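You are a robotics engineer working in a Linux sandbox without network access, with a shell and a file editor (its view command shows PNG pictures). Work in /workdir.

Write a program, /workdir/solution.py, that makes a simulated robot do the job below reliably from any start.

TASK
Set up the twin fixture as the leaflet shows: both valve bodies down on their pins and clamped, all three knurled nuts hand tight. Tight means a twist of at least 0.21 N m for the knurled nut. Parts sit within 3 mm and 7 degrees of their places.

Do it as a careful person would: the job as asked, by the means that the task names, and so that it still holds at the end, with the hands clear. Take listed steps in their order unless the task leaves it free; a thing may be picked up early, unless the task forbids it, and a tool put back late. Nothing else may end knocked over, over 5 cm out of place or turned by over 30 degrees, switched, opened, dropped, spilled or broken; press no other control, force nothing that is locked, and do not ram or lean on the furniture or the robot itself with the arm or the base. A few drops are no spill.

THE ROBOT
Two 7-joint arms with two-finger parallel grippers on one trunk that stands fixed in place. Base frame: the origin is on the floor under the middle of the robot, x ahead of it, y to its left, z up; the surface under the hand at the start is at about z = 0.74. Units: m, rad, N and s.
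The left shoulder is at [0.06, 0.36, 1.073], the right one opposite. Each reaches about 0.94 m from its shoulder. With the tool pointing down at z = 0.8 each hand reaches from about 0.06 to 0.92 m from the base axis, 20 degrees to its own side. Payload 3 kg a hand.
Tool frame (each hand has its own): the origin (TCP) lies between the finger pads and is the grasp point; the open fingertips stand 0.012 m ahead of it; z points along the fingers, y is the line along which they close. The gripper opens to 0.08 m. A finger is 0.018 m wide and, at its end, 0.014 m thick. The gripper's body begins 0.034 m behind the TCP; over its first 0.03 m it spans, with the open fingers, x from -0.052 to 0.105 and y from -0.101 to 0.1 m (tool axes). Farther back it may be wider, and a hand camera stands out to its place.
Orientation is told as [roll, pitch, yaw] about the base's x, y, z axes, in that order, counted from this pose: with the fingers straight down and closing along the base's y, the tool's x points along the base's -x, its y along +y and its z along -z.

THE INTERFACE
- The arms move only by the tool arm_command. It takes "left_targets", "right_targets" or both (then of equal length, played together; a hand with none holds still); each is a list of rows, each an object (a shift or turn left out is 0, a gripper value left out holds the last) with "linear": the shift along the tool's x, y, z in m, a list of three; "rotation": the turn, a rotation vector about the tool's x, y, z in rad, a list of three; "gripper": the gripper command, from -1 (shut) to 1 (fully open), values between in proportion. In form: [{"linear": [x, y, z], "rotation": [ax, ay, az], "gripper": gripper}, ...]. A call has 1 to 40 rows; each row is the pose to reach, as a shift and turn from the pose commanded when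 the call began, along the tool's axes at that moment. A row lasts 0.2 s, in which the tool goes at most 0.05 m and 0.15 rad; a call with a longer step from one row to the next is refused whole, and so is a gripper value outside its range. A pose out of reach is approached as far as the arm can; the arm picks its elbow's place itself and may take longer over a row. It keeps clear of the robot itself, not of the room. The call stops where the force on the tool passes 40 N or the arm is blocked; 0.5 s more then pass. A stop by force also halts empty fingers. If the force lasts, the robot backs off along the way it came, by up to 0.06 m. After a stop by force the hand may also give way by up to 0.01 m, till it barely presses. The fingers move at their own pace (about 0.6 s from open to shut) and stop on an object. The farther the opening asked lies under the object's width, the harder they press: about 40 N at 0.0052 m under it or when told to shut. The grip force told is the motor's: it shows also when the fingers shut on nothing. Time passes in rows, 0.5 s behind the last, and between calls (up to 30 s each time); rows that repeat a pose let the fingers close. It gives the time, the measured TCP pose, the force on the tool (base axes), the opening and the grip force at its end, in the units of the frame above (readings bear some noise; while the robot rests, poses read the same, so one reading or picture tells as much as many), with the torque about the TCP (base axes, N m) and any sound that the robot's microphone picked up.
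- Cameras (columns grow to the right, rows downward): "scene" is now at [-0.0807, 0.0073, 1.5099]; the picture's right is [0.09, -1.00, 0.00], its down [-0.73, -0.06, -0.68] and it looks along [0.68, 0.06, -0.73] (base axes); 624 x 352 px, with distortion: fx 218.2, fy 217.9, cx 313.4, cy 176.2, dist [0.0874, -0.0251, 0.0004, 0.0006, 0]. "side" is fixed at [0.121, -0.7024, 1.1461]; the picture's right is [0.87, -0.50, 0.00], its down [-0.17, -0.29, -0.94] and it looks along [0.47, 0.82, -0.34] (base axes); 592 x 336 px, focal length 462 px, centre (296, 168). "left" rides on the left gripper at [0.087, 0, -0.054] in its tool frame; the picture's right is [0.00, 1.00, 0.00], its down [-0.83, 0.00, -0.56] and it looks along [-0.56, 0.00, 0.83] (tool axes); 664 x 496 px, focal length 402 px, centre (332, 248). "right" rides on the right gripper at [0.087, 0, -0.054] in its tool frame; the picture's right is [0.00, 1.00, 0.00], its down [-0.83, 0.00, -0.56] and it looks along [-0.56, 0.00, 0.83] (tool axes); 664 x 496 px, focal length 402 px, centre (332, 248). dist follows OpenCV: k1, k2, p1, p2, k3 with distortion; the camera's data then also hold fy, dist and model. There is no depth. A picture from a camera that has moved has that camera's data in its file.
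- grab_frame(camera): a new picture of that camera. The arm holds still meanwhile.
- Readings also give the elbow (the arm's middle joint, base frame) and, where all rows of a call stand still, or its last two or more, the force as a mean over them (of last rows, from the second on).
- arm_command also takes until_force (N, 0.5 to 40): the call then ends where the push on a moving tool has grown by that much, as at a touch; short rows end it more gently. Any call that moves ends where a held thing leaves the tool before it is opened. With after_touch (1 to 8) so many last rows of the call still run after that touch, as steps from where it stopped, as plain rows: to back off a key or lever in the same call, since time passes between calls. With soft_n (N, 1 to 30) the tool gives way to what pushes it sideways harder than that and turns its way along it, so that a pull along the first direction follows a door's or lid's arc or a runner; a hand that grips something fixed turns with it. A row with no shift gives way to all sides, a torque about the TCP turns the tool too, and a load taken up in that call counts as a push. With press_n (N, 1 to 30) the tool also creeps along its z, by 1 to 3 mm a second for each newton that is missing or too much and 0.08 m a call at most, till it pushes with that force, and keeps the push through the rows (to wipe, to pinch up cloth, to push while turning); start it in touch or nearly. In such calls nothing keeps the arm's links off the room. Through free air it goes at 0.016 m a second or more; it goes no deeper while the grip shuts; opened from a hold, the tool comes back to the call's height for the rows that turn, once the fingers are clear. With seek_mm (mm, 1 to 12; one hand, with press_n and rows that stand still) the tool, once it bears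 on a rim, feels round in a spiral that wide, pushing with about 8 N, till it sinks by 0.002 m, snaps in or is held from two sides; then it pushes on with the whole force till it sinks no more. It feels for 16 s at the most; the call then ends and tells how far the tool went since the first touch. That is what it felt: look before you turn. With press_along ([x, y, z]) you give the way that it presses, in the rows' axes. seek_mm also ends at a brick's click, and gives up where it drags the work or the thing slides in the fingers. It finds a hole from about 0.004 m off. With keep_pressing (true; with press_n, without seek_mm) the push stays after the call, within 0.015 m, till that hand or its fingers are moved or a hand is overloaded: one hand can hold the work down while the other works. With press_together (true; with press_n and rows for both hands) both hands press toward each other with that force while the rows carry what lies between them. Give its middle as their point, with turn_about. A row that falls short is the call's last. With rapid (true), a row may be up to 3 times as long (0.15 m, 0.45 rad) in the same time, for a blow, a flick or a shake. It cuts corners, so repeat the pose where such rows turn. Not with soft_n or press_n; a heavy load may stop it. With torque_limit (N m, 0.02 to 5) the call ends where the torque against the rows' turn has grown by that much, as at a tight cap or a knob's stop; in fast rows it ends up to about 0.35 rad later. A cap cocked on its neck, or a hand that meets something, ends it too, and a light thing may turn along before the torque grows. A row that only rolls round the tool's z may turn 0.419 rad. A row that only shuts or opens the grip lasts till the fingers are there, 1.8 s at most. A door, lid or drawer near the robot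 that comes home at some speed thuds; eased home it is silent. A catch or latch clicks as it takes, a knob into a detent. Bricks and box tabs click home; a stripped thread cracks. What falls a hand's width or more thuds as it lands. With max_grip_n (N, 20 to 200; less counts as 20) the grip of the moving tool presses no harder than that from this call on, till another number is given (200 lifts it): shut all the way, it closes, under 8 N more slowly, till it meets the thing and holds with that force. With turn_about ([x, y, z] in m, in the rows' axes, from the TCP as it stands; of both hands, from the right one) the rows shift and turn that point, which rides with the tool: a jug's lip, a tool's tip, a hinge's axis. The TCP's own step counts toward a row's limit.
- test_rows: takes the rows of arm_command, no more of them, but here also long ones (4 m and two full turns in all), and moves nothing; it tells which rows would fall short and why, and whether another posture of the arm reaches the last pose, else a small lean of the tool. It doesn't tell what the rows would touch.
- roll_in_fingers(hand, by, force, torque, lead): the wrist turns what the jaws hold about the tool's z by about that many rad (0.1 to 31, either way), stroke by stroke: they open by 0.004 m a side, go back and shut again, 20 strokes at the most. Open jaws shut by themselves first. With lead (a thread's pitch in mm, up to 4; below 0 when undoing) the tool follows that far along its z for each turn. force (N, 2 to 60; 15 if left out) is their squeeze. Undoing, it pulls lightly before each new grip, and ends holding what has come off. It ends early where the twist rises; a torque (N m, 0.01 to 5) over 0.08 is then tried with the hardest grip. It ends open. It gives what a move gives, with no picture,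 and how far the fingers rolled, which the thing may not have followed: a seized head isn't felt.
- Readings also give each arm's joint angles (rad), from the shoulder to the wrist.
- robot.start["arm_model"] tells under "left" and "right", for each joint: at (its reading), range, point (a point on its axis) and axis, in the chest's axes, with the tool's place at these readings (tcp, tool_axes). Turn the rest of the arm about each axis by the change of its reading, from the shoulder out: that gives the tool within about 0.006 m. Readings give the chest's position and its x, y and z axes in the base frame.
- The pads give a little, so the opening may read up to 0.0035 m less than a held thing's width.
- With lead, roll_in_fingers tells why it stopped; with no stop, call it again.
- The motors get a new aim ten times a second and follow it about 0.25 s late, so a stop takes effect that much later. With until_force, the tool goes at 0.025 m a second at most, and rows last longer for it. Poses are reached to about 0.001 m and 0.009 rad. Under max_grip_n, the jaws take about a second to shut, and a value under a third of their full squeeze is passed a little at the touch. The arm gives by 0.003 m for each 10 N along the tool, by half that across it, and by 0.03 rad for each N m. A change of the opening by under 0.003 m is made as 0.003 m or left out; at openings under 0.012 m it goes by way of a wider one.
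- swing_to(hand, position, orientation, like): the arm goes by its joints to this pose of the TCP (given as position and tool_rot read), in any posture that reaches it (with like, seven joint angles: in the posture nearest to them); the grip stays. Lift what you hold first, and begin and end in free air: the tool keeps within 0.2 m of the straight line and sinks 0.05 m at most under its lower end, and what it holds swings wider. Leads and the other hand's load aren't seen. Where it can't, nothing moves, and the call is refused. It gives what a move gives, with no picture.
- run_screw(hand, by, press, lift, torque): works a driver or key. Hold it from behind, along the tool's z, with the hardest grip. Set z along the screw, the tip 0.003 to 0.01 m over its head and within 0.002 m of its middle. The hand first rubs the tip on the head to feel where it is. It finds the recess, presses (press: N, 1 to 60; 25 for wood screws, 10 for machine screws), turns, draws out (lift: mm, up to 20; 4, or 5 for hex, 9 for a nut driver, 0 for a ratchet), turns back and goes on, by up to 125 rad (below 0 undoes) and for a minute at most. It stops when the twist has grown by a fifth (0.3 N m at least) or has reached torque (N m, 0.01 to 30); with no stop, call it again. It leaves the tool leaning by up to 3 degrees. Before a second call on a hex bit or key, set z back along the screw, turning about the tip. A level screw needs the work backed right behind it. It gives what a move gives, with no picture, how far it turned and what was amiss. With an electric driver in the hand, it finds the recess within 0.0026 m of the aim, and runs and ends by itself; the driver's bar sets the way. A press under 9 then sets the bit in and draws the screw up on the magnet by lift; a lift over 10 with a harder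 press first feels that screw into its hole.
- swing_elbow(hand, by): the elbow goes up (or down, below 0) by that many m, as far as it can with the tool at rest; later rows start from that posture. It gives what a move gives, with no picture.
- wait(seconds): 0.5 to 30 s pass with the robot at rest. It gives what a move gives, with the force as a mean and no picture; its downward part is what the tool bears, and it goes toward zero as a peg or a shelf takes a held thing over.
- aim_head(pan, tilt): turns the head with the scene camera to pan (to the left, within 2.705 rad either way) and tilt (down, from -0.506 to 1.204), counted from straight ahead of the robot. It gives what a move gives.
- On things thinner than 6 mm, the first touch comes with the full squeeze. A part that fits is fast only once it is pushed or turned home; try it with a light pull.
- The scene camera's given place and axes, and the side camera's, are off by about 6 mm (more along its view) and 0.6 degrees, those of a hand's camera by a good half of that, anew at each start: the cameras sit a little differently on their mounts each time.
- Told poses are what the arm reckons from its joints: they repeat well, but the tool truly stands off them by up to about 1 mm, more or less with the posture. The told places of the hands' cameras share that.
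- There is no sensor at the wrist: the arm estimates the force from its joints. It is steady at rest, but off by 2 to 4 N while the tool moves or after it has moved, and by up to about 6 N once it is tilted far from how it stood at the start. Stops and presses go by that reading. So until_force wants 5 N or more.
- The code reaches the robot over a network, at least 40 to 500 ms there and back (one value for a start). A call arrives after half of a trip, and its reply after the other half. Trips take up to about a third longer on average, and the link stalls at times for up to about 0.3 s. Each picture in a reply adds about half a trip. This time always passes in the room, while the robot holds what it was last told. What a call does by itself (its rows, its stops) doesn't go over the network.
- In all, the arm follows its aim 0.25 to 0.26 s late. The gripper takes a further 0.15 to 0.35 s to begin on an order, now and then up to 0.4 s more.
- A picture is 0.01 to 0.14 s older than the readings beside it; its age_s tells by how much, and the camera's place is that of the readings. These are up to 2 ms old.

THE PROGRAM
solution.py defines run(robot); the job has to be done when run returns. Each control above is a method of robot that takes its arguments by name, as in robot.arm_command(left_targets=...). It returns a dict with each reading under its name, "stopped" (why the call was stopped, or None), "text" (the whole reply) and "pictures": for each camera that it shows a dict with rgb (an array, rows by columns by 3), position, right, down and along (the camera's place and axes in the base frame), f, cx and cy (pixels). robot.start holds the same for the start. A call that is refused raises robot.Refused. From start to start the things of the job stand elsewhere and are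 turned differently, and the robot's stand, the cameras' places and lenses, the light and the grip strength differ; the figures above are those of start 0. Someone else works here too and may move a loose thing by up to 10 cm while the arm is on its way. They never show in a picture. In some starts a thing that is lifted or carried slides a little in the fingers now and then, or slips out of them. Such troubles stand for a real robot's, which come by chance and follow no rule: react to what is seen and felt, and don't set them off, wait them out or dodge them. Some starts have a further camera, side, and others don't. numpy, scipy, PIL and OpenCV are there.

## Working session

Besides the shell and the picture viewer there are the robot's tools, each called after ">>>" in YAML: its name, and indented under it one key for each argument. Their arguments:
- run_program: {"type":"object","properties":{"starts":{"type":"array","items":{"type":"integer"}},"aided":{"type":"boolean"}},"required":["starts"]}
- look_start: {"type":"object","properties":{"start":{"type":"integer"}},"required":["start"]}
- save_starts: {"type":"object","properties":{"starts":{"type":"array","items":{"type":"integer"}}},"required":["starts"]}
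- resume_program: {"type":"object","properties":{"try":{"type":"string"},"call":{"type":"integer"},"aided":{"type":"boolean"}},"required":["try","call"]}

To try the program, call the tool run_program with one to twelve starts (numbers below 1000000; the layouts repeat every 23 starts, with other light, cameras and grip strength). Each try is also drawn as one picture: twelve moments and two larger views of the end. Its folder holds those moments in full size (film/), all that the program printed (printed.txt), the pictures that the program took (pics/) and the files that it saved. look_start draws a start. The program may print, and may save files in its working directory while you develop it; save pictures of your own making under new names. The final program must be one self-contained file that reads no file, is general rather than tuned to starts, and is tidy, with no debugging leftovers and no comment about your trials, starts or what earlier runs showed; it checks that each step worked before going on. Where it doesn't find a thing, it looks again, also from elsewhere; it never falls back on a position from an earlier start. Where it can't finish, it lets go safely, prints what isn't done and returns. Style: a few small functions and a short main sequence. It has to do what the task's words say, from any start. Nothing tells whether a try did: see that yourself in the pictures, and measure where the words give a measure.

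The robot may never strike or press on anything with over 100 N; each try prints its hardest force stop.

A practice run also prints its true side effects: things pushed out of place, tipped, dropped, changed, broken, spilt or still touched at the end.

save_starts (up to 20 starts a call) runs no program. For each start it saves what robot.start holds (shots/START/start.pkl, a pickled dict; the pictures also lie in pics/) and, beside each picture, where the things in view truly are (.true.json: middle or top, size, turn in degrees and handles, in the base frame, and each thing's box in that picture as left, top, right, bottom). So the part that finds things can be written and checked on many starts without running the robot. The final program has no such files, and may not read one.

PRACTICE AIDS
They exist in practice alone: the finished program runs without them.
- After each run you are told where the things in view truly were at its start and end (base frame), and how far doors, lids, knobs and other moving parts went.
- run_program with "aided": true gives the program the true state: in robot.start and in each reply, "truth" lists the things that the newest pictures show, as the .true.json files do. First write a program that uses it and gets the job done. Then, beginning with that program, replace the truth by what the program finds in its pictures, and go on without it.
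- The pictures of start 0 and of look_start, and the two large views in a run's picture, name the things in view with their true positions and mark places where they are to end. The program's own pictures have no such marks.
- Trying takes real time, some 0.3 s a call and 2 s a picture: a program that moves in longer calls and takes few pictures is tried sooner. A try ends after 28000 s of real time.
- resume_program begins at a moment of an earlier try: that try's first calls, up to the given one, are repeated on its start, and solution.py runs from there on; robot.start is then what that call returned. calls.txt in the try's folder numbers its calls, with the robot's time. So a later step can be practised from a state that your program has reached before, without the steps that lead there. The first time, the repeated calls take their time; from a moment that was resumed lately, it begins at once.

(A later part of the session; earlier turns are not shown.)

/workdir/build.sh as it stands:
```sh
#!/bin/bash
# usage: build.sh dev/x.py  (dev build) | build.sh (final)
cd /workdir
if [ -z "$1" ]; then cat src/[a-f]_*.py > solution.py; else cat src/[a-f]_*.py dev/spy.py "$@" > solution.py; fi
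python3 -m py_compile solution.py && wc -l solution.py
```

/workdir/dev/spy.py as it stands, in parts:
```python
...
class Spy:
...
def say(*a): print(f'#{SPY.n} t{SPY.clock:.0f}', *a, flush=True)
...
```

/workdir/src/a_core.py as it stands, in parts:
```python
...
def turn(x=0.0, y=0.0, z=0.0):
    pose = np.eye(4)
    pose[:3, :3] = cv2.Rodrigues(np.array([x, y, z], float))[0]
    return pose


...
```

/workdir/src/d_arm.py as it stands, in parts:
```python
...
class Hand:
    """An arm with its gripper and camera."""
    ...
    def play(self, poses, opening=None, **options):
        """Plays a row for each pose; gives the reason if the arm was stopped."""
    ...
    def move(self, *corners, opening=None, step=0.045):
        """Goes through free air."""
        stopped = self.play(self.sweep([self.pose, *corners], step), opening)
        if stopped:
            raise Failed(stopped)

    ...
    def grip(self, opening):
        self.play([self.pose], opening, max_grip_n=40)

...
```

>>> run_program:
  starts: [0,2,6,16]
  aided: true

```text
start 0: the program ran to its end; ended at 1621 s after 329 calls; force stops 1, the hardest at 40 N; side effects: none; picture: runs/012_start0/film.png
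truly, at the start (base frame, m): locating pin middle [0.449, 0.426, 0.757], turned -53.0 degrees; locating pin middle [0.574, 0.574, 0.757], turned -28.0 degrees; locating pin middle [0.435, -0.022, 0.757], turned 67.0 degrees; locating pin middle [0.49, 0.129, 0.757], turned 22.0 degrees; heel post middle [0.549, 0.28, 0.764], turned 95.0 degrees; valve body middle [0.522, 0.422, 0.75], turned 156.0 degrees; strap clamp middle [0.901, -0.158, 0.746], turned 54.0 degrees; heel post middle [0.704, 0.264, 0.764], turned 153.0 degrees; valve body middle [0.492, 0.203, 0.75], turned 110.0 degrees; strap clamp middle [0.498, -0.101, 0.746], turned -109.0 degrees; bridge clamp middle [0.827, -0.228, 0.748], turned -83.0 degrees; thick washer middle [0.695, -0.198, 0.763], turned -73.0 degrees; thick washer middle [0.712, -0.256, 0.763], turned -73.0 degrees; thick washer middle [0.729, -0.313, 0.763], turned -73.0 degrees; knurled nut middle [0.536, 0.087, 0.749], turned 170.0 degrees; knurled nut middle [0.483, -0.243, 0.749], turned 94.0 degrees
truly, at the end (base frame, m): locating pin middle [0.64, 0.128, 0.765], turned -98.0 degrees; locating pin middle [0.64, 0.172, 0.765], turned -61.0 degrees; locating pin middle [0.64, 0.028, 0.765], turned 53.0 degrees; locating pin middle [0.64, 0.072, 0.765], turned 22.0 degrees; heel post middle [0.64, 0.234, 0.772], turned 49.0 degrees; valve body middle [0.64, 0.15, 0.78], turned 90.0 degrees; strap clamp middle [0.641, -0.011, 0.796], turned 89.0 degrees; heel post middle [0.64, -0.034, 0.772], turned 73.0 degrees; valve body middle [0.64, 0.05, 0.78], turned 91.0 degrees; strap clamp middle [0.64, 0.211, 0.796], turned -90.0 degrees; bridge clamp middle [0.641, 0.1, 0.793], turned -90.0 degrees; thick washer middle [0.639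, 0.204, 0.804], turned -75.0 degrees; thick washer middle [0.64, 0.099, 0.804], turned -45.0 degrees; thick washer middle [0.64, -0.005, 0.804], turned -46.0 degrees; knurled nut middle [0.64, 0.204, 0.816], turned 180.0 degrees; knurled nut middle [0.64, -0.004, 0.816], turned 129.0 degrees

#253 t637    roll [639.8  -4.2 826.8] 15.708 6 None
#254 t687    roll [640.8  -4.1 826.4] 7.697 5 the twist at the wrist rose to the torque asked for
#257 t690    seated True [-0.8  0.2 -0.2] 0.6  true [(array([-0.6,  0.3, -1.4]), 144.0, 0)]
#258 t690 knurled nut right c3.5 w30 (0.608,-0.089,0.026) y75 p-0 st0.533 w0.1 -> (0.641,0.100,0.100) y90 p-0 st0.653 w0.1
#260 t694    located [ 0.2 -0.3  0. ] 0.0deg sc 0.69 loose 2 
#265 t705    in hand [-0.2  0.8  0.1] [0.  0.9 0. ] sc 0.90 w 28.6 
#266 t708    feel True [ 0.7  0.2 -0.8] F [-0.1, -1.6, 0.5]
#267 t773    roll [639.6 100.  835.4] 18.675 7 None
#268 t836    roll [639.7  99.6 832.5] 15.533 6 None
#269 t864    roll [639.8  99.5 832.2] 2.67 3 the twist at the wrist rose to the torque asked for
#272 t867    seated True [-0.4  0.8 -0.2] 0.62 
#274 t875 knurled nut left c0.1 w30 (0.537,0.087,0.019) y-16 p-0 st0.473 w1.0 -> (0.641,0.204,0.094) y-60 p-0 st0.514 w0.0
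#276 t881    located [-0.2 -0.2  0. ] 0.0deg sc 0.62 loose 1  true [(array([-0.3,  0.4, -1.4]), 170.0, 0)]
#281 t891    in hand [-0.  0.  0.] [-0.   0.8  0. ] sc 0.86 w 29.0  true [(array([-1.3,  0.2, -0.9]), 126.0, 0)]
#282 t894    feel True [-0.3  0.3 -0.4] F [-0.1, 0.8, 0.2]
#283 t960    roll [640.1 204.2 830.3] 18.85 7 None
#284 t1025    roll [640.5 204.  826.8] 15.708 6 None
#285 t1059    roll [640.5 204.1 826.8] 1.937 4 the twist at the wrist rose to the torque asked for
#288 t1061    seated True [ 0.2  0.1 -0.2] 0.67  true [(array([-0.8,  0.3, -1.4]), -176.0, 0)]
#292 t1137    roll [639.   -1.2 828.8] 12.409 6 None
#293 t1177    roll [640.5  -4.1 830.1] 4.66 4 the twist at the wrist rose to the torque asked for
#298 t1257    roll [640.6  -4.4 829.1] 12.392 8 None
#299 t1328    roll [639.6  -4.5 832.1] 13.631 6 None
#300 t1365    roll [639.6  -4.5 831.9] 3.211 4 the twist at the wrist rose to the torque asked for
#305 t1427    roll [639.3  -4.2 827.1] 7.173 7 the twist at the wrist rose to the torque asked for
#311 t1496    roll [641.   99.6 830.7] 7.313 6 the twist at the wrist rose to the torque asked for
#316 t1535    roll [638.2  99.3 828.3] 4.625 5 the force on the tool passed its limit at 40 N (the readings are from after the stop); the commanded pose is now the measured one
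#321 t1574    roll [640.1 100.1 828.2] 3.595 4 the twist at the wrist rose to the torque asked for
#326 t1613    roll [639.4 203.4 829.1] 4.555 4 the twist at the wrist rose to the torque asked for
Done: all parts are seated and the nuts are tight.
#329 t1621 end

start 2: the program ran to its end; ended at 1721 s after 347 calls; force stops 0; side effects: none; picture: runs/012_start2/film.png
truly, at the start (base frame, m): locating pin middle [0.496, 0.006, 0.757], turned -99.0 degrees; locating pin middle [0.772, 0.211, 0.757], turned 153.0 degrees; locating pin middle [0.748, 0.284, 0.757], turned -75.0 degrees; locating pin middle [0.504, 0.077, 0.749], turned -90.0 degrees; heel post middle [0.542, 0.42, 0.764], turned -148.0 degrees; valve body middle [0.435, 0.144, 0.75], turned 123.0 degrees; strap clamp middle [0.625, -0.514, 0.746], turned 163.0 degrees; heel post middle [0.473, 0.379, 0.764], turned -138.0 degrees; valve body middle [0.431, -0.028, 0.75], turned 165.0 degrees; strap clamp middle [0.421, -0.557, 0.746], turned -37.0 degrees; bridge clamp middle [0.486, -0.273, 0.748], turned 82.0 degrees; thick washer middle [0.651, -0.296, 0.763], turned -83.0 degrees; thick washer middle [0.658, -0.355, 0.763], turned -83.0 degrees; thick washer middle [0.666, -0.415, 0.763], turned -83.0 degrees; knurled nut middle [0.424, -0.117, 0.749], turned -1.0 degrees; knurled nut middle [0.514, -0.432, 0.749], turned 84.0 degrees
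truly, at the end (base frame, m): locating pin middle [0.59, -0.122, 0.765], turned -114.0 degrees; locating pin middle [0.59, -0.078, 0.765], turned 138.0 degrees; locating pin middle [0.59, -0.022, 0.765], turned -105.0 degrees; locating pin middle [0.59, 0.022, 0.765], turned 138.0 degrees; heel post middle [0.59, 0.084, 0.772], turned -179.0 degrees; valve body middle [0.591, 0.001, 0.78], turned 90.0 degrees; strap clamp middle [0.591, 0.061, 0.796], turned -89.0 degrees; heel post middle [0.59, -0.184, 0.772], turned 146.0 degrees; valve body middle [0.59, -0.101, 0.78], turned 90.0 degrees; strap clamp middle [0.59, -0.161, 0.796], turned 90.0 degrees; bridge clamp middle [0.59, -0.05, 0.793], turned 90.0 degrees; thick washer middle [0.59, 0.053, 0.804], turned -142.0 degrees; thick washer middle [0.59, -0.051, 0.804], turned -109.0 degrees; thick washer middle [0.59, -0.154, 0.804], turned 54.0 degrees; knurled nut middle [0.59, -0.05, 0.816], turned 29.0 degrees; knurled nut middle [0.59, -0.154, 0.816], turned 153.0 degrees
.8  0.3 -0.2] 0.59  true [(array([ 0.6,  0.7, -0.4]), 44.0, 0)]
#270 t926 knurled nut STOPOVER right c4.9 w30 (0.886,-0.421,0.018) y-2 p-20 st0.692 w-0.7 -> (0.468,-0.252,0.018) y60 p-20 st0.321 w0.0
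#272 t933    located [-1.  -0.3  0. ] 0.0deg sc 0.59 loose 1 
#277 t945    in hand [0.1 0.5 0.2] [-0.1 -1.   0. ] sc 0.75 w 28.8 
#278 t949    feel True [ 0.3 -0.6  0.5] F [2.4, -1.2, 2.3]
#281 t951 knurled nut right c0.0 w30 (0.469,-0.251,0.018) y60 p-0 st0.353 w0.0 -> (0.589,0.053,0.093) y90 p-0 st0.585 w0.1
#283 t955    located [ 0.7 -0.   0. ] 0.0deg sc 0.65 loose 1 
#287 t964    STOP [479.8 -82.8 807.1] 0.0 stopped in row 9 (right hand): the held thing left the tool; the commanded pose is now the measured one
knurled nut: stopped in row 9 (right hand): the held thing left the tool; the commanded pose is now the measured one
#295 t981    seated False [-2.2 -1.  -0.1] 0.37 
#295 t981    seated False [0. 0. 0.] 0.0 
#295 t981    seated False [-1.3 -3.1 -0.1] 0.48 
#295 t981    search -> False [(array([ 476.1, -133.5,  749.4]), 0.82, 1)] TRUE [([0.59, -0.05, 0.816], 0), ([0.59, -0.154, 0.816], 0)]
#296 t981 knurled nut right c0.1 w30 (0.476,-0.134,0.018) y45 p-0 st0.401 w-0.5 -> (0.589,0.053,0.093) y75 p-0 st0.585 w-0.1
#298 t988    located [0.3 0.5 0. ] 0.0deg sc 0.65 loose 1 
#303 t999    in hand [0.1 0.6 0.2] [ 0.   0.6 -0. ] sc 0.81 w 29.0 
#304 t1003    feel False [-0.1 -1.1 -0.7] F [0.8, -0.7, 5.3]
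#305 t1066    roll [589.6  52.9 828.4] 18.5 7 None
#306 t1128    roll [589.6  53.3 824.3] 15.708 6 None
#307 t1153    roll [589.6  53.1 823.5] 2.356 3 the twist at the wrist rose to the torque asked for
#310 t1156    seated True [-0.3  0.2 -0.2] 0.62 
#314 t1253    roll [ 590.7 -154.8  832.7] 14.835 9 the twist at the wrist rose to the torque asked for
#319 t1291    roll [ 589.8 -153.6  827.8] 2.862 4 the twist at the wrist rose to the torque asked for
#325 t1354    roll [589.3 -50.7 828.6] 7.679 5 the twist at the wrist rose to the torque asked for
#330 t1395    roll [589.9 -50.8 826.5] 4.66 4 the twist at the wrist rose to the torque asked for
#336 t1475    roll [589.7  54.4 827.5] 6.37 8 None
#337 t1540    roll [590.6  52.4 831.2] 15.533 7 None
#338 t1611    roll [587.3  56.1 836.5] 15.882 6 None
#339 t1672    roll [585.9  54.2 835.8] 4.346 7 the twist at the wrist rose to the torque asked for
#344 t1711    roll [590.   54.3 827.4] 3.857 4 the twist at the wrist rose to the torque asked for
Done: all parts are seated and the nuts are tight.
#347 t1720 end

start 6: the program ran to its end; ended at 1594 s after 337 calls; force stops 0; side effects: none; picture: runs/012_start6/film.png
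truly, at the start (base frame, m): locating pin middle [0.738, 0.326, 0.757], turned 26.0 degrees; locating pin middle [0.442, 0.107, 0.757], turned 13.0 degrees; locating pin middle [0.547, -0.017, 0.749], turned -89.0 degrees; locating pin middle [0.79, 0.208, 0.757], turned 87.0 degrees; heel post middle [0.536, 0.361, 0.748], turned -94.0 degrees; valve body middle [0.488, 0.251, 0.75], turned -85.0 degrees; strap clamp middle [0.498, -0.351, 0.746], turned 70.0 degrees; heel post middle [0.448, 0.439, 0.764], turned 17.0 degrees; valve body middle [0.751, 0.033, 0.75], turned 177.0 degrees; strap clamp middle [0.461, -0.073, 0.746], turned -118.0 degrees; bridge clamp middle [0.519, -0.144, 0.748], turned -167.0 degrees; thick washer middle [0.775, -0.29, 0.763], turned -106.0 degrees; thick washer middle [0.759, -0.347, 0.763], turned -106.0 degrees; thick washer middle [0.742, -0.405, 0.763], turned -106.0 degrees; knurled nut middle [0.664, -0.242, 0.749], turned 83.0 degrees; knurled nut middle [0.564, -0.262, 0.749], turned -136.0 degrees
truly, at the end (base frame, m): locating pin middle [0.64, 0.028, 0.765], turned -1.0 degrees; locating pin middle [0.64, -0.072, 0.765], turned -1.0 degrees; locating pin middle [0.64, 0.072, 0.765], turned 27.0 degrees; locating pin middle [0.64, -0.028, 0.765], turned 74.0 degrees; heel post middle [0.64, 0.134, 0.772], turned -16.0 degrees; valve body middle [0.641, 0.051, 0.78], turned -90.0 degrees; strap clamp middle [0.639, -0.111, 0.796], turned 91.0 degrees; heel post middle [0.64, -0.134, 0.772], turned -42.0 degrees; valve body middle [0.64, -0.05, 0.78], turned 90.0 degrees; strap clamp middle [0.64, 0.111, 0.796], turned -90.0 degrees; bridge clamp middle [0.641, 0.0, 0.793], turned -90.0 degrees; thick washer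 middle [0.64, 0.104, 0.804], turned -17.0 degrees; thick washer middle [0.64, -0.001, 0.804], turned -152.0 degrees; thick washer middle [0.64, -0.104, 0.804], turned -120.0 degrees; knurled nut middle [0.64, 0.104, 0.816], turned -177.0 degrees; knurled nut middle [0.64, -0.104, 0.816], turned -86.0 degrees
75 p-0 st0.546 w0.1
#265 t599    located [-0.7 -0.1  0. ] 0.0deg sc 0.58 loose 3  true [(array([ 1. ,  0.8, -1.4]), -136.0, 0)]
#270 t608    in hand [ 0.3 -0.3 -0.1] [ 0.1  1.2 -0. ] sc 0.90 w 28.6  true [(array([-0.1,  0.3, -0.1]), -121.0, 1)]
#271 t612    feel True [ 0.7 -0.3 -0.8] F [-0.4, -0.5, -0.4]
#272 t679    roll [ 639.9 -104.3  831.7] 19.024 7 None
#273 t742    roll [ 640.  -104.   830.3] 15.708 6 None
#274 t817    roll [ 639.8 -104.   832.3] 11.188 7 the twist at the wrist rose to the torque asked for
#277 t820    seated True [-0.9 -0.5 -0.1] 0.61  true [(array([ 0.2,  0.7, -1.4]), -79.0, 0)]
#279 t826 knurled nut left c0.0 w30 (0.429,-0.254,0.019) y-107 p-0 st0.637 w-0.0 -> (0.640,-0.001,0.094) y-75 p-0 st0.596 w0.0
#281 t835    located [0.3 1.  0. ] 0.0deg sc 0.58 loose 2 
#286 t845    in hand [-0.2 -0.7  0. ] [-0.1  0.5  0. ] sc 0.83 w 29.2 
#287 t848    feel True [-0.3  0.9 -0.5] F [0.3, 1.4, -1.0]
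#288 t914    roll [640.2  -0.7 830.9] 18.85 7 None
#289 t980    roll [639.6   0.8 829.2] 15.533 6 None
#290 t1021    roll [640.1   0.2 829.2] 4.992 4 the twist at the wrist rose to the torque asked for
#293 t1023    seated True [ 1.1 -0.1 -0.2] 0.66 
#295 t1031 knurled nut right c0.0 w30 (0.664,-0.243,0.019) y61 p-0 st0.538 w0.1 -> (0.640,0.103,0.094) y90 p-0 st0.655 w0.1
#297 t1037    located [-0.6 -0.1  0. ] 0.0deg sc 0.64 loose 1  true [(array([ 0.6,  1.5, -1.4]), 83.0, 0)]
#302 t1048    in hand [ 0.4 -0.2 -0.2] [-0.1  1.3 -0. ] sc 0.82 w 29.0  true [(array([-0.5,  1.3, -0.4]), 112.0, 0)]
#303 t1052    feel True [ 0.8 -0.6 -0.8] F [0.8, -0.4, 0.6]
#304 t1120    roll [639.8 103.9 832.3] 18.675 7 None
#305 t1184    roll [639.9 103.7 831.5] 15.708 6 None
#306 t1210    roll [639.8 103.8 831.8] 2.025 3 the twist at the wrist rose to the torque asked for
#309 t1213    seated True [-0.9 -0.3 -0.2] 0.58  true [(array([-0.1,  0.7, -1.4]), -173.0, 0)]
#312 t1285    roll [ 640.  -104.2  829.2] 8.308 8 the twist at the wrist rose to the torque asked for
#318 t1360    roll [640.    0.  829.6] 8.727 7 the twist at the wrist rose to the torque asked for
#323 t1436    roll [640.    0.1 830.1] 8.29 8 None
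#324 t1496    roll [639.6  -0.7 832. ] 9.495 7 the twist at the wrist rose to the torque asked for
#329 t1536    roll [639.8   1.2 826.9] 4.73 4 the twist at the wrist rose to the torque asked for
#334 t1585    roll [639.8 103.8 828.5] 5.707 6 the twist at the wrist rose to the torque asked for
Done: all parts are seated and the nuts are tight.
#337 t1594 end

start 16: the program ran to its end; ended at 1314 s after 308 calls; force stops 0; side effects: none; picture: runs/012_start16/film.png
truly, at the start (base frame, m): locating pin middle [0.599, 0.04, 0.757], turned 7.0 degrees; locating pin middle [0.638, 0.112, 0.757], turned 150.0 degrees; locating pin middle [0.949, 0.3, 0.757], turned 85.0 degrees; locating pin middle [0.702, 0.231, 0.757], turned 170.0 degrees; heel post middle [0.558, 0.173, 0.764], turned 132.0 degrees; valve body middle [0.627, 0.38, 0.75], turned -153.0 degrees; strap clamp middle [0.606, -0.335, 0.746], turned -91.0 degrees; heel post middle [0.835, 0.393, 0.764], turned 164.0 degrees; valve body middle [0.588, -0.024, 0.75], turned 21.0 degrees; strap clamp middle [0.682, -0.304, 0.746], turned 126.0 degrees; bridge clamp middle [0.582, -0.109, 0.748], turned -175.0 degrees; thick washer middle [0.836, -0.278, 0.763], turned -96.0 degrees; thick washer middle [0.829, -0.337, 0.763], turned -96.0 degrees; thick washer middle [0.823, -0.397, 0.763], turned -96.0 degrees; knurled nut middle [0.849, -0.112, 0.749], turned 6.0 degrees; knurled nut middle [0.802, -0.515, 0.749], turned 39.0 degrees
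truly, at the end (base frame, m): locating pin middle [0.74, -0.122, 0.765], turned -14.0 degrees; locating pin middle [0.74, -0.078, 0.765], turned 135.0 degrees; locating pin middle [0.74, 0.022, 0.765], turned -171.0 degrees; locating pin middle [0.74, -0.022, 0.765], turned 139.0 degrees; heel post middle [0.74, -0.184, 0.772], turned 120.0 degrees; valve body middle [0.741, 0.001, 0.78], turned 90.0 degrees; strap clamp middle [0.741, 0.061, 0.796], turned -90.0 degrees; heel post middle [0.74, 0.084, 0.772], turned 135.0 degrees; valve body middle [0.74, -0.1, 0.78], turned 90.0 degrees; strap clamp middle [0.74, -0.162, 0.796], turned 91.0 degrees; bridge clamp middle [0.74, -0.051, 0.793], turned -90.0 degrees; thick washer middle [0.74, 0.054, 0.804], turned -86.0 degrees; thick washer middle [0.74, -0.051, 0.804], turned 6.0 degrees; thick washer middle [0.74, -0.154, 0.804], turned 8.0 degrees; knurled nut middle [0.74, 0.054, 0.816], turned -32.0 degrees; knurled nut middle [0.74, -0.154, 0.816], turned 93.0 degrees
[1.6, 0.2, 0.2]), 54.0, 0)]
#242 t501    feel True [ 0.6  0.7 -0. ] F [1.0, 1.0, 0.8]
#243 t568    roll [ 739.9 -153.5  830. ] 18.675 7 None
#244 t632    roll [ 739.9 -154.   826.9] 15.708 6 None
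#245 t674    roll [ 739.9 -153.7  827.4] 4.922 4 the twist at the wrist rose to the torque asked for
#248 t676    seated True [ 0.6  1.  -0.1] 0.73  true [(array([1.3, 1.5, 0.1]), 97.0, 0)]
#249 t676 knurled nut right c0.0 w30 (0.657,-0.425,0.018) y44 p-0 st0.524 w0.1 -> (0.739,-0.052,0.092) y75 p-0 st0.659 w0.1
#251 t680    located [0.7 0.8 0. ] 0.0deg sc 0.75 loose 3  true [(array([1.5, 0.2, 0.1]), 125.0, 0)]
#256 t691    in hand [-0.8 -0.7  1.4] [0.1 1.  0. ] sc 0.83 w 28.9  true [(array([ 1.5,  0.8, -0.3]), 155.0, 0)]
#257 t695    feel True [ 0.2 -0.  -0.2] F [0.4, -1.0, 1.4]
#258 t762    roll [739.6 -49.2 829.2] 18.675 7 None
#259 t825    roll [739.9 -49.6 827.1] 15.708 6 None
#260 t863    roll [739.6 -50.  826.6] 3.787 4 the twist at the wrist rose to the torque asked for
#263 t865    seated True [ 0.   1.1 -0. ] 0.66 
#264 t865 knurled nut STOPOVER right c6.6 w30 (0.846,-0.112,0.021) y179 p15 st0.702 w2.0 -> (0.619,0.111,0.021) y105 p15 st0.676 w0.3
#266 t873    located [-0.8 -2.3  0. ] 0.0deg sc 0.56 loose 2  true [(array([1.2, 2.3, 0.1]), 6.0, 0)]
#271 t884    in hand [-0.7  0.2 -0.1] [0.1 0.6 0. ] sc 0.61 w 28.9  true [(array([ 0.5, -0.2,  0.5]), -67.0, 0)]
#272 t887    feel False [ 1.2 -0.1 -0.2] F [0.6, -3.1, 5.4]
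#276 t897 knurled nut left c0.0 w30 (0.620,0.109,0.018) y-60 p-0 st0.537 w0.2 -> (0.740,0.052,0.092) y-75 p-0 st0.659 w-0.1
#278 t904    located [ 0.3 -0.4  0. ] 0.0deg sc 0.61 loose 2  true [(array([0.7, 1.4, 0.1]), -67.0, 0)]
#283 t912    in hand [ 0.3 -0.2 -0.1] [-0.   0.9  0. ] sc 0.90 w 28.9  true [(array([1.2, 1.7, 0.9]), -83.0, 0)]
#284 t915    feel True [-0.1  1.  -0.1] F [0.6, 1.3, 1.7]
#285 t982    roll [739.3  52.9 830.6] 18.5 7 None
#286 t1046    roll [739.3  52.7 828.7] 15.708 6 None
#287 t1086    roll [738.4  52.4 829.1] 4.765 4 the twist at the wrist rose to the torque asked for
#290 t1089    seated True [ 0.2 -0.3 -0.2] 0.59  true [(array([0.3, 1.5, 0.1]), -21.0, 0)]
#294 t1135    roll [ 739.5 -153.5  827.7] 4.346 4 the twist at the wrist rose to the torque asked for
#299 t1218    roll [739.9 -49.6 828.2] 8.465 9 the twist at the wrist rose to the torque asked for
#305 t1305    roll [739.8  52.9 827.2] 8.325 8 the twist at the wrist rose to the torque asked for
Done: all parts are seated and the nuts are tight.
#308 t1314 end
```

```bash
cd /workdir; awk '/^#[0-9]+ /{p=($2=="roll_in_fingers")} p' runs/012_start0/texts.txt | grep -vE 'chest|head pan|elbow|joints allow' | awk '/^#/{h=($0~/left/)?"right_":"left_"} index($0,h)!=1' | cut -c1-250 | tr '\n' '|' | sed 's/|#/\n#/g' | sed 's/right_//g;s/left_//g' | cut -c1-640
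```

```text
#252 roll_in_fingers {'hand': 'right', 'by': 31, 'torque': 0.36, 'lead': 1.25}|clock: 573.7|position: [0.6397, -0.0044, 0.8303]|tool_rot: [0.016, 0.021, -1.663]|force: [-0.5, 0.5, -1.6]|mean force: [-0.59, 0.56, -1.68]|wrist_torque: [-0.04, -0.13, 0.11]|width: 0.0456|finger_force: 0.0|joint angles: [0.852, 0.737, -0.344, 1.688, 0.346, 0.752, 2.005]|fingers rolled: 18.675|strokes: 7
#253 roll_in_fingers {'hand': 'right', 'by': 31, 'torque': 0.36, 'lead': 1.25}|clock: 637.1|position: [0.6398, -0.0042, 0.8268]|tool_rot: [0.017, 0.017, -1.672]|force: [0.5, -2.3, -3.1]|mean force: [0.45, -2.18, -3.08]|wrist_torque: [0.39, 0.0, 0.11]|width: 0.0446|finger_force: 0.0|joint angles: [0.801, 0.73, -0.281, 1.691, 0.284, 0.735, 2.051]|fingers rolled: 15.708|strokes: 6
#254 roll_in_fingers {'hand': 'right', 'by': 31, 'torque': 0.36, 'lead': 1.25}|clock: 687.4|position: [0.6408, -0.0041, 0.8264]|tool_rot: [-0.002, -0.014, 0.005]|force: [0.1, -0.4, -1.2]|mean force: [0.07, -0.24, -1.2]|wrist_torque: [0.17, -0.09, -0.1]|width: 0.0442|finger_force: 0.1|joint angles: [0.518, 0.714, 0.037, 1.681, -0.047, 0.737, 0.578]|fingers rolled: 7.697|strokes: 5|stopped: the twist at the wrist rose to the torque asked for
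#267 roll_in_fingers {'hand': 'right', 'by': 31, 'torque': 0.36, 'lead': 1.25}|clock: 773.1|position: [0.6396, 0.1, 0.8354]|tool_rot: [0.016, 0.017, -1.408]|force: [0.1, 0.2, -1.8]|mean force: [0.13, 0.16, -1.82]|wrist_torque: [0.03, 0.16, 0.02]|width: 0.0446|finger_force: 0.1|joint angles: [0.82, 0.883, -0.201, 1.367, 0.209, 0.89, 1.97]|fingers rolled: 18.675|strokes: 7
#268 roll_in_fingers {'hand': 'right', 'by': 31, 'torque': 0.36, 'lead': 1.25}|clock: 836.3|position: [0.6397, 0.0996, 0.8325]|tool_rot: [0.02, 0.014, -1.244]|force: [0.7, 0.4, 0.0]|mean force: [0.63, 0.49, -0.11]|wrist_torque: [-0.04, 0.07, 0.03]|width: 0.0446|finger_force: 0.0|joint angles: [0.801, 0.885, -0.176, 1.365, 0.185, 0.885, 1.819]|fingers rolled: 15.533|strokes: 6
#269 roll_in_fingers {'hand': 'right', 'by': 31, 'torque': 0.36, 'lead': 1.25}|clock: 864.5|position: [0.6398, 0.0995, 0.8322]|tool_rot: [0.028, -0.001, -0.693]|force: [0.5, -0.5, -0.4]|mean force: [0.46, -0.42, -0.39]|wrist_torque: [0.11, 0.12, -0.07]|width: 0.0444|finger_force: 0.0|joint angles: [0.728, 0.874, -0.077, 1.375, 0.084, 0.867, 1.319]|fingers rolled: 2.67|strokes: 3|stopped: the twist at the wrist rose to the torque asked for
#283 roll_in_fingers {'hand': 'left', 'by': 31, 'torque': 0.36, 'lead': 1.25}|clock: 960.0|position: [0.6401, 0.2042, 0.8303]|tool_rot: [0.002, 0.007, 2.077]|force: [-1.1, 0.6, 1.4]|mean force: [-1.09, 0.74, 1.31]|wrist_torque: [-0.09, -0.05, 0.13]|width: 0.0456|finger_force: 0.0|joint angles: [-0.553, 0.752, 0.848, 1.976, -0.799, 0.784, -3.442]|fingers rolled: 18.85|strokes: 7
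#284 roll_in_fingers {'hand': 'left', 'by': 31, 'torque': 0.36, 'lead': 1.25}|clock: 1024.8|position: [0.6405, 0.204, 0.8268]|tool_rot: [0.002, 0.007, 2.065]|force: [-0.6, -0.4, 0.2]|mean force: [-0.65, -0.32, 0.15]|wrist_torque: [0.31, 0.09, 0.03]|width: 0.0446|finger_force: 0.0|joint angles: [-0.525, 0.742, 0.813, 1.977, -0.775, 0.764, -3.466]|fingers rolled: 15.708|strokes: 6
#285 roll_in_fingers {'hand': 'left', 'by': 31, 'torque': 0.36, 'lead': 1.25}|clock: 1058.6|position: [0.6405, 0.2041, 0.8268]|tool_rot: [0.0, -0.003, -2.288]|force: [-1.3, -0.4, 1.0]|mean force: [-1.32, -0.37, 0.91]|wrist_torque: [0.26, -0.26, 0.05]|width: 0.0446|finger_force: 0.1|joint angles: [-0.218, 0.592, 0.483, 2.005, -0.438, 0.651, -1.74]|fingers rolled: 1.937|strokes: 4|stopped: the twist at the wrist rose to the torque asked for
#292 roll_in_fingers {'hand': 'right', 'by': 31, 'torque': 0.36, 'lead': 1.25}|clock: 1136.7|position: [0.639, -0.0012, 0.8288]|tool_rot: [0.0, -0.002, -1.651]|force: [-1.0, 0.8, -1.8]|mean force: [-0.19, 1.15, -1.97]|wrist_torque: [-0.02, -0.09, 0.05]|width: 0.0451|finger_force: 0.1|joint angles: [0.846, 0.749, -0.333, 1.66, 0.319, 0.787, 2.018]|fingers rolled: 12.409|strokes: 6
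#293 roll_in_fingers {'hand': 'right', 'by': 31, 'torque': 0.36, 'lead': 1.25}|clock: 1176.9|position: [0.6405, -0.0041, 0.8301]|tool_rot: [-0.004, 0.009, -0.038]|force: [-0.9, 0.9, -0.2]|mean force: [-0.94, 0.9, -0.17]|wrist_torque: [0.11, -0.12, -0.15]|width: 0.0456|finger_force: 0.1|joint angles: [0.546, 0.714, 0.005, 1.662, -0.002, 0.777, 0.588]|fingers rolled: 4.66|strokes: 4|stopped: the twist at the wrist rose to the torque asked for
#298 roll_in_fingers {'hand': 'right', 'by': 31, 'torque': 0.36, 'lead': 1.25}|clock: 1257.2|position: [0.6406, -0.0044, 0.8291]|tool_rot: [-0.003, 0.003, -0.585]|force: [0.1, 0.9, -1.1]|mean force: [0.17, 0.91, -1.1]|wrist_torque: [0.03, 0.02, 0.01]|width: 0.0458|finger_force: 0.1|joint angles: [0.618, 0.716, -0.079, 1.667, 0.077, 0.766, 1.087]|fingers rolled: 12.392|strokes: 8
#299 roll_in_fingers {'hand': 'right', 'by': 31, 'torque': 0.36, 'lead': 1.25}|clock: 1327.5|position: [0.6396, -0.0045, 0.8321]|tool_rot: [0.0, 0.009, -1.698]|force: [1.4, -1.3, -1.2]|mean force: [1.38, -1.12, -1.02]|wrist_torque: [0.21, 0.15, 0.06]|width: 0.0446|finger_force: 0.1|joint angles: [0.819, 0.731, -0.309, 1.674, 0.302, 0.777, 2.066]|fingers rolled: 13.631|strokes: 6
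#300 roll_in_fingers {'hand': 'right', 'by': 31, 'torque': 0.36, 'lead': 1.25}|clock: 1365.2|position: [0.6396, -0.0045, 0.8319]|tool_rot: [-0.006, -0.007, 1.384]|force: [0.1, -0.2, -1.2]|mean force: [0.18, -0.14, -1.19]|wrist_torque: [0.15, 0.12, 0.11]|width: 0.0444|finger_force: 0.2|joint angles: [0.298, 0.726, 0.284, 1.679, -0.271, 0.766, -0.675]|fingers rolled: 3.211|strokes: 4|stopped: the twist at the wrist rose to the torque asked for
#305 roll_in_fingers {'hand': 'right', 'by': 31, 'torque': 0.36, 'lead': 1.25}|clock: 1426.7|position: [0.6393, -0.0042, 0.8271]|tool_rot: [-0.004, -0.005, 0.359]|force: [0.2, -0.2, 0.4]|mean force: [0.33, -0.08, 0.32]|wrist_torque: [0.2, 0.11, -0.01]|width: 0.0456|finger_force: 0.1|joint angles: [0.459, 0.716, 0.105, 1.679, -0.108, 0.749, 0.258]|fingers rolled: 7.173|strokes: 7|stopped: the twist at the wrist rose to the torque asked for
#311 roll_in_fingers {'hand': 'left', 'by': 31, 'torque': 0.36, 'lead': 1.25}|clock: 1496.2|position: [0.641, 0.0996, 0.8307]|tool_rot: [-0.002, 0.009, -0.306]|force: [-0.7, 0.4, 0.4]|mean force: [-0.73, 0.39, 0.4]|wrist_torque: [0.0, -0.13, -0.1]|width: 0.0451|finger_force: 0.1|joint angles: [0.206, 0.614, 0.227, 1.864, -0.201, 0.693, 0.243]|fingers rolled: 7.313|strokes: 6|stopped: the twist at the wrist rose to the torque asked for
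#316 roll_in_fingers {'hand': 'left', 'by': 31, 'torque': 0.36, 'lead': 1.25}|clock: 1535.0|position: [0.6382, 0.0993, 0.8283]|tool_rot: [-0.005, 0.005, -2.834]|force: [-0.4, -0.4, -0.2]|wrist_torque: [0.34, -0.05, 0.02]|width: 0.0288|finger_force: 27.6|joint angles: [-0.14, 0.712, 0.606, 1.857, -0.586, 0.757, -2.042]|stops so far: 1, the hardest at 40 N|stopped: the force on the tool passed its limit at 40 N (the readings are from after the stop); the commanded pose is now the measured one|fingers rolled: 4.625|strokes: 5
#321 roll_in_fingers {'hand': 'left', 'by': 31, 'torque': 0.36, 'lead': 1.25}|clock: 1573.5|position: [0.6401, 0.1001, 0.8282]|tool_rot: [0.0, 0.005, -1.818]|force: [-0.8, -0.1, -0.1]|mean force: [-0.84, -0.09, -0.17]|wrist_torque: [0.04, -0.06, 0.01]|width: 0.0446|finger_force: 0.0|joint angles: [0.021, 0.654, 0.424, 1.864, -0.403, 0.709, -1.141]|stops so far: 1, the hardest at 40 N|fingers rolled: 3.595|strokes: 4|stopped: the twist at the wrist rose to the torque asked for
#326 roll_in_fingers {'hand': 'left', 'by': 31, 'torque': 0.36, 'lead': 1.25}|clock: 1612.9|position: [0.6394, 0.2034, 0.8291]|tool_rot: [0.0, 0.002, -2.473]|force: [-1.1, 0.5, 0.5]|mean force: [-1.01, 0.45, 0.52]|wrist_torque: [-0.03, -0.1, -0.1]|width: 0.0461|finger_force: 0.2|joint angles: [-0.26, 0.599, 0.529, 2.007, -0.485, 0.66, -1.888]|stops so far: 1, the hardest at 40 N|fingers rolled: 4.555|strokes: 4|stopped: the twist at the wrist rose to the torque asked for|
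```

View /workdir/runs/012_start0/film.png

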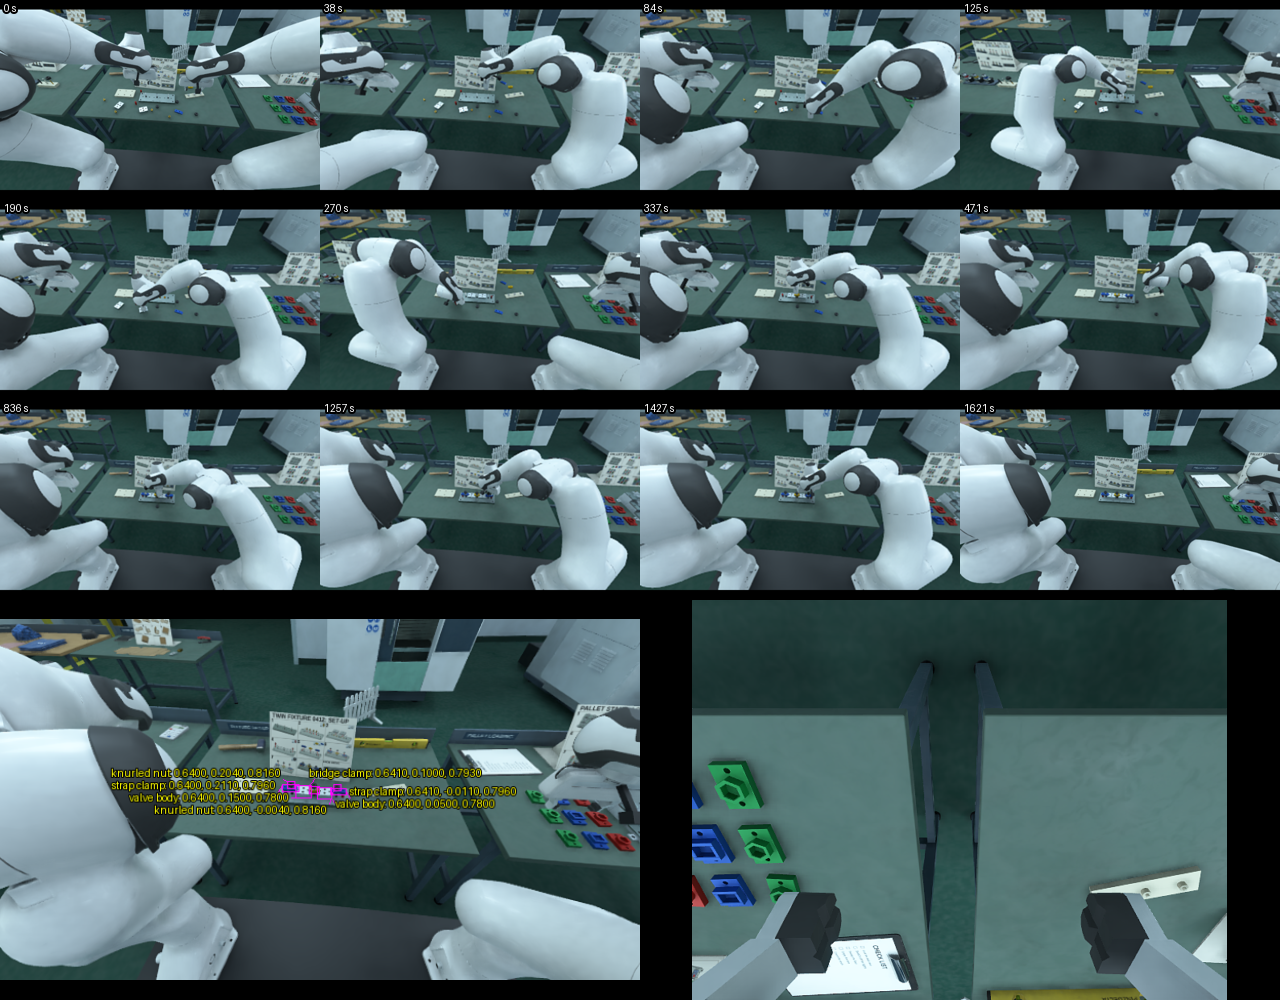

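```bash
cd /workdir; cat > dev/probe2.py <<'EOF'

def run(robot):
    global SPY
    SPY = Spy(robot)
    h = Hand(SPY, 'right')
    def nut():
        SPY.grab_frame(camera='right')
        return [(t['centre'], t.get('yaw')) for t in SPY.truth if 'nut' in t['name'] and t['centre'][2] > .8]
    def rd(tag, pic=False):
        o = SPY.last
        say(tag, 'yaw %.3f' % o['right_tool_rot'][2], 'T', o['right_wrist_torque'], 'F', o['right_force'], 'w', o['right_width'], o['right_finger_force'], o['right_position'], nut() if pic else '')
    SPY.wait(seconds=0.5); rd('open', True)
    h.move(h.pose @ turn(z=0.1)); rd('free +'); h.move(h.pose @ turn(z=0.03)); rd('free +'); h.move(h.pose @ turn(z=-0.1)); rd('free -'); h.move(h.pose @ turn(z=-0.03)); rd('free -');h.move(h.pose @ turn(z=-0.1)); h.move(h.pose @ turn(z=0.1)); rd('free +')
    h.grip(0); rd('shut')
    for i in range(16):
        h.play([h.pose @ turn(z=0.025 if i < 8 else 0.06)]); rd(f'+{i}', i % 4 == 3)
    for i in range(16):
        h.play([h.pose @ turn(z=-0.025 if i < 8 else -0.06)]); rd(f'-{i}', i % 4 == 3)
    for i in range(24):
        h.play([h.pose @ turn(z=0.04)]); rd(f'+{i}', i % 3 == 2)
EOF
./build.sh dev/probe2.py
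```

```text
1259 solution.py
```

>>> resume_program:
  try: "012_start0"
  call: 254
  aided: true

```text
start 0: the program ran to its end; ended at 743 s after 81 calls; force stops 0; side effects: fx nut2 is still touched; picture: runs/013_start0/film.png
truly, at the start (base frame, m): locating pin middle [0.449, 0.426, 0.757], turned -53.0 degrees; locating pin middle [0.574, 0.574, 0.757], turned -28.0 degrees; locating pin middle [0.435, -0.022, 0.757], turned 67.0 degrees; locating pin middle [0.49, 0.129, 0.757], turned 22.0 degrees; heel post middle [0.549, 0.28, 0.764], turned 95.0 degrees; valve body middle [0.522, 0.422, 0.75], turned 156.0 degrees; strap clamp middle [0.901, -0.158, 0.746], turned 54.0 degrees; heel post middle [0.704, 0.264, 0.764], turned 153.0 degrees; valve body middle [0.492, 0.203, 0.75], turned 110.0 degrees; strap clamp middle [0.498, -0.101, 0.746], turned -109.0 degrees; bridge clamp middle [0.827, -0.228, 0.748], turned -83.0 degrees; thick washer middle [0.695, -0.198, 0.763], turned -73.0 degrees; thick washer middle [0.712, -0.256, 0.763], turned -73.0 degrees; thick washer middle [0.729, -0.313, 0.763], turned -73.0 degrees; knurled nut middle [0.536, 0.087, 0.749], turned 170.0 degrees; knurled nut middle [0.483, -0.243, 0.749], turned 94.0 degrees
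truly, at the end (base frame, m): locating pin middle [0.64, 0.128, 0.765], turned -98.0 degrees; locating pin middle [0.64, 0.172, 0.765], turned -61.0 degrees; locating pin middle [0.64, 0.028, 0.765], turned 52.0 degrees; locating pin middle [0.64, 0.072, 0.765], turned 21.0 degrees; heel post middle [0.64, 0.234, 0.772], turned 49.0 degrees; valve body middle [0.64, 0.15, 0.78], turned 90.0 degrees; strap clamp middle [0.64, -0.011, 0.796], turned 91.0 degrees; heel post middle [0.64, -0.034, 0.772], turned 78.0 degrees; valve body middle [0.639, 0.05, 0.78], turned 90.0 degrees; strap clamp middle [0.64, 0.21, 0.796], turned -90.0 degrees; bridge clamp middle [0.64, 0.1, 0.794], turned -91.0 degrees; thick washer middle [0.64, 0.204, 0.804], turned -74.0 degrees; thick washer middle [0.639, 0.1, 0.805], turned -45.0 degrees; thick washer middle [0.639, -0.004, 0.804], turned -44.0 degrees; knurled nut middle [0.536, 0.087, 0.749], turned 170.0 degrees; knurled nut middle [0.64, -0.004, 0.816], turned 134.0 degrees
39.7 [0.6404, -0.0041, 0.8265] [([0.64, -0.004, 0.816], 158.0)]
#54 t726 +3 yaw -0.143 T [0.01, 0.1, 0.29] F [1.0, 0.6, -1.5] w 0.0286 39.5 [0.6404, -0.0042, 0.8265] 
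#55 t726 +4 yaw -0.185 T [0.05, 0.14, 0.26] F [1.7, 1.0, -1.3] w 0.0286 40.0 [0.6404, -0.0042, 0.8265] 
#57 t727 +5 yaw -0.225 T [0.03, -0.01, 0.22] F [0.4, 0.5, -1.6] w 0.0286 39.6 [0.6404, -0.0042, 0.8265] [([0.64, -0.004, 0.816], 152.0)]
#58 t728 +6 yaw -0.259 T [-0.09, 0.07, 0.32] F [0.0, -0.1, -1.7] w 0.0286 40.1 [0.6404, -0.0042, 0.8265] 
#59 t729 +7 yaw -0.300 T [0.0, -0.02, 0.42] F [-0.9, -0.8, -0.4] w 0.0286 39.8 [0.6404, -0.0042, 0.8265] 
#61 t730 +8 yaw -0.342 T [-0.03, -0.01, 0.44] F [0.0, -0.4, -0.8] w 0.0286 39.6 [0.6404, -0.0042, 0.8265] [([0.64, -0.004, 0.816], 147.0)]
#62 t731 +9 yaw -0.384 T [0.04, -0.03, 0.41] F [0.5, 1.0, -1.1] w 0.0286 40.2 [0.6403, -0.0042, 0.8265] 
#63 t732 +10 yaw -0.419 T [-0.16, -0.08, 0.45] F [0.2, 1.6, -0.9] w 0.0286 39.8 [0.6403, -0.0043, 0.8264] 
#65 t732 +11 yaw -0.459 T [-0.07, 0.04, 0.46] F [3.0, 1.4, -1.6] w 0.0286 39.7 [0.6403, -0.0043, 0.8264] [([0.64, -0.004, 0.816], 141.0)]
#66 t733 +12 yaw -0.501 T [-0.27, 0.24, 0.45] F [0.4, 0.1, -0.5] w 0.0286 39.5 [0.6403, -0.0043, 0.8264] 
#67 t734 +13 yaw -0.536 T [0.04, -0.03, 0.51] F [0.6, 0.7, -1.5] w 0.0288 39.9 [0.6403, -0.0043, 0.8264] 
#69 t735 +14 yaw -0.574 T [0.16, -0.02, 0.43] F [-0.3, -0.6, -0.7] w 0.0288 40.5 [0.6403, -0.0043, 0.8264] [([0.64, -0.004, 0.816], 136.0)]
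#70 t736 +15 yaw -0.620 T [0.02, 0.22, 0.27] F [3.5, 2.1, -2.2] w 0.0288 40.4 [0.6402, -0.0043, 0.8264] 
#71 t737 +16 yaw -0.662 T [0.03, 0.09, 0.32] F [0.9, 0.1, -2.7] w 0.029 40.0 [0.6403, -0.0044, 0.8264] 
#73 t738 +17 yaw -0.700 T [0.12, 0.21, 0.41] F [0.4, -0.8, -2.4] w 0.029 40.7 [0.64, -0.0042, 0.8264] [([0.64, -0.004, 0.816], 134.0)]
#74 t739 +18 yaw -0.742 T [-0.21, 0.33, 0.27] F [-0.8, 0.0, -0.2] w 0.0293 40.5 [0.6399, -0.0042, 0.8263] 
#75 t740 +19 yaw -0.785 T [-0.09, 0.28, 0.33] F [0.9, 1.2, -1.5] w 0.0293 40.0 [0.6402, -0.0045, 0.8263] 
#77 t740 +20 yaw -0.822 T [0.13, 0.04, 0.25] F [-0.9, -1.8, 0.4] w 0.0293 40.0 [0.6403, -0.0046, 0.8263] [([0.64, -0.004, 0.816], 134.0)]
#78 t741 +21 yaw -0.864 T [0.1, 0.2, 0.18] F [0.8, -0.8, -0.8] w 0.0293 40.4 [0.64, -0.0043, 0.8263] 
#79 t742 +22 yaw -0.909 T [-0.01, 0.01, 0.28] F [1.9, 1.0, -1.7] w 0.029 40.2 [0.64, -0.0043, 0.8263] 
#81 t743 +23 yaw -0.951 T [0.17, -0.02, 0.13] F [-2.3, -2.5, -1.0] w 0.029 39.9 [0.6402, -0.0047, 0.8262] [([0.64, -0.004, 0.816], 134.0)]
```

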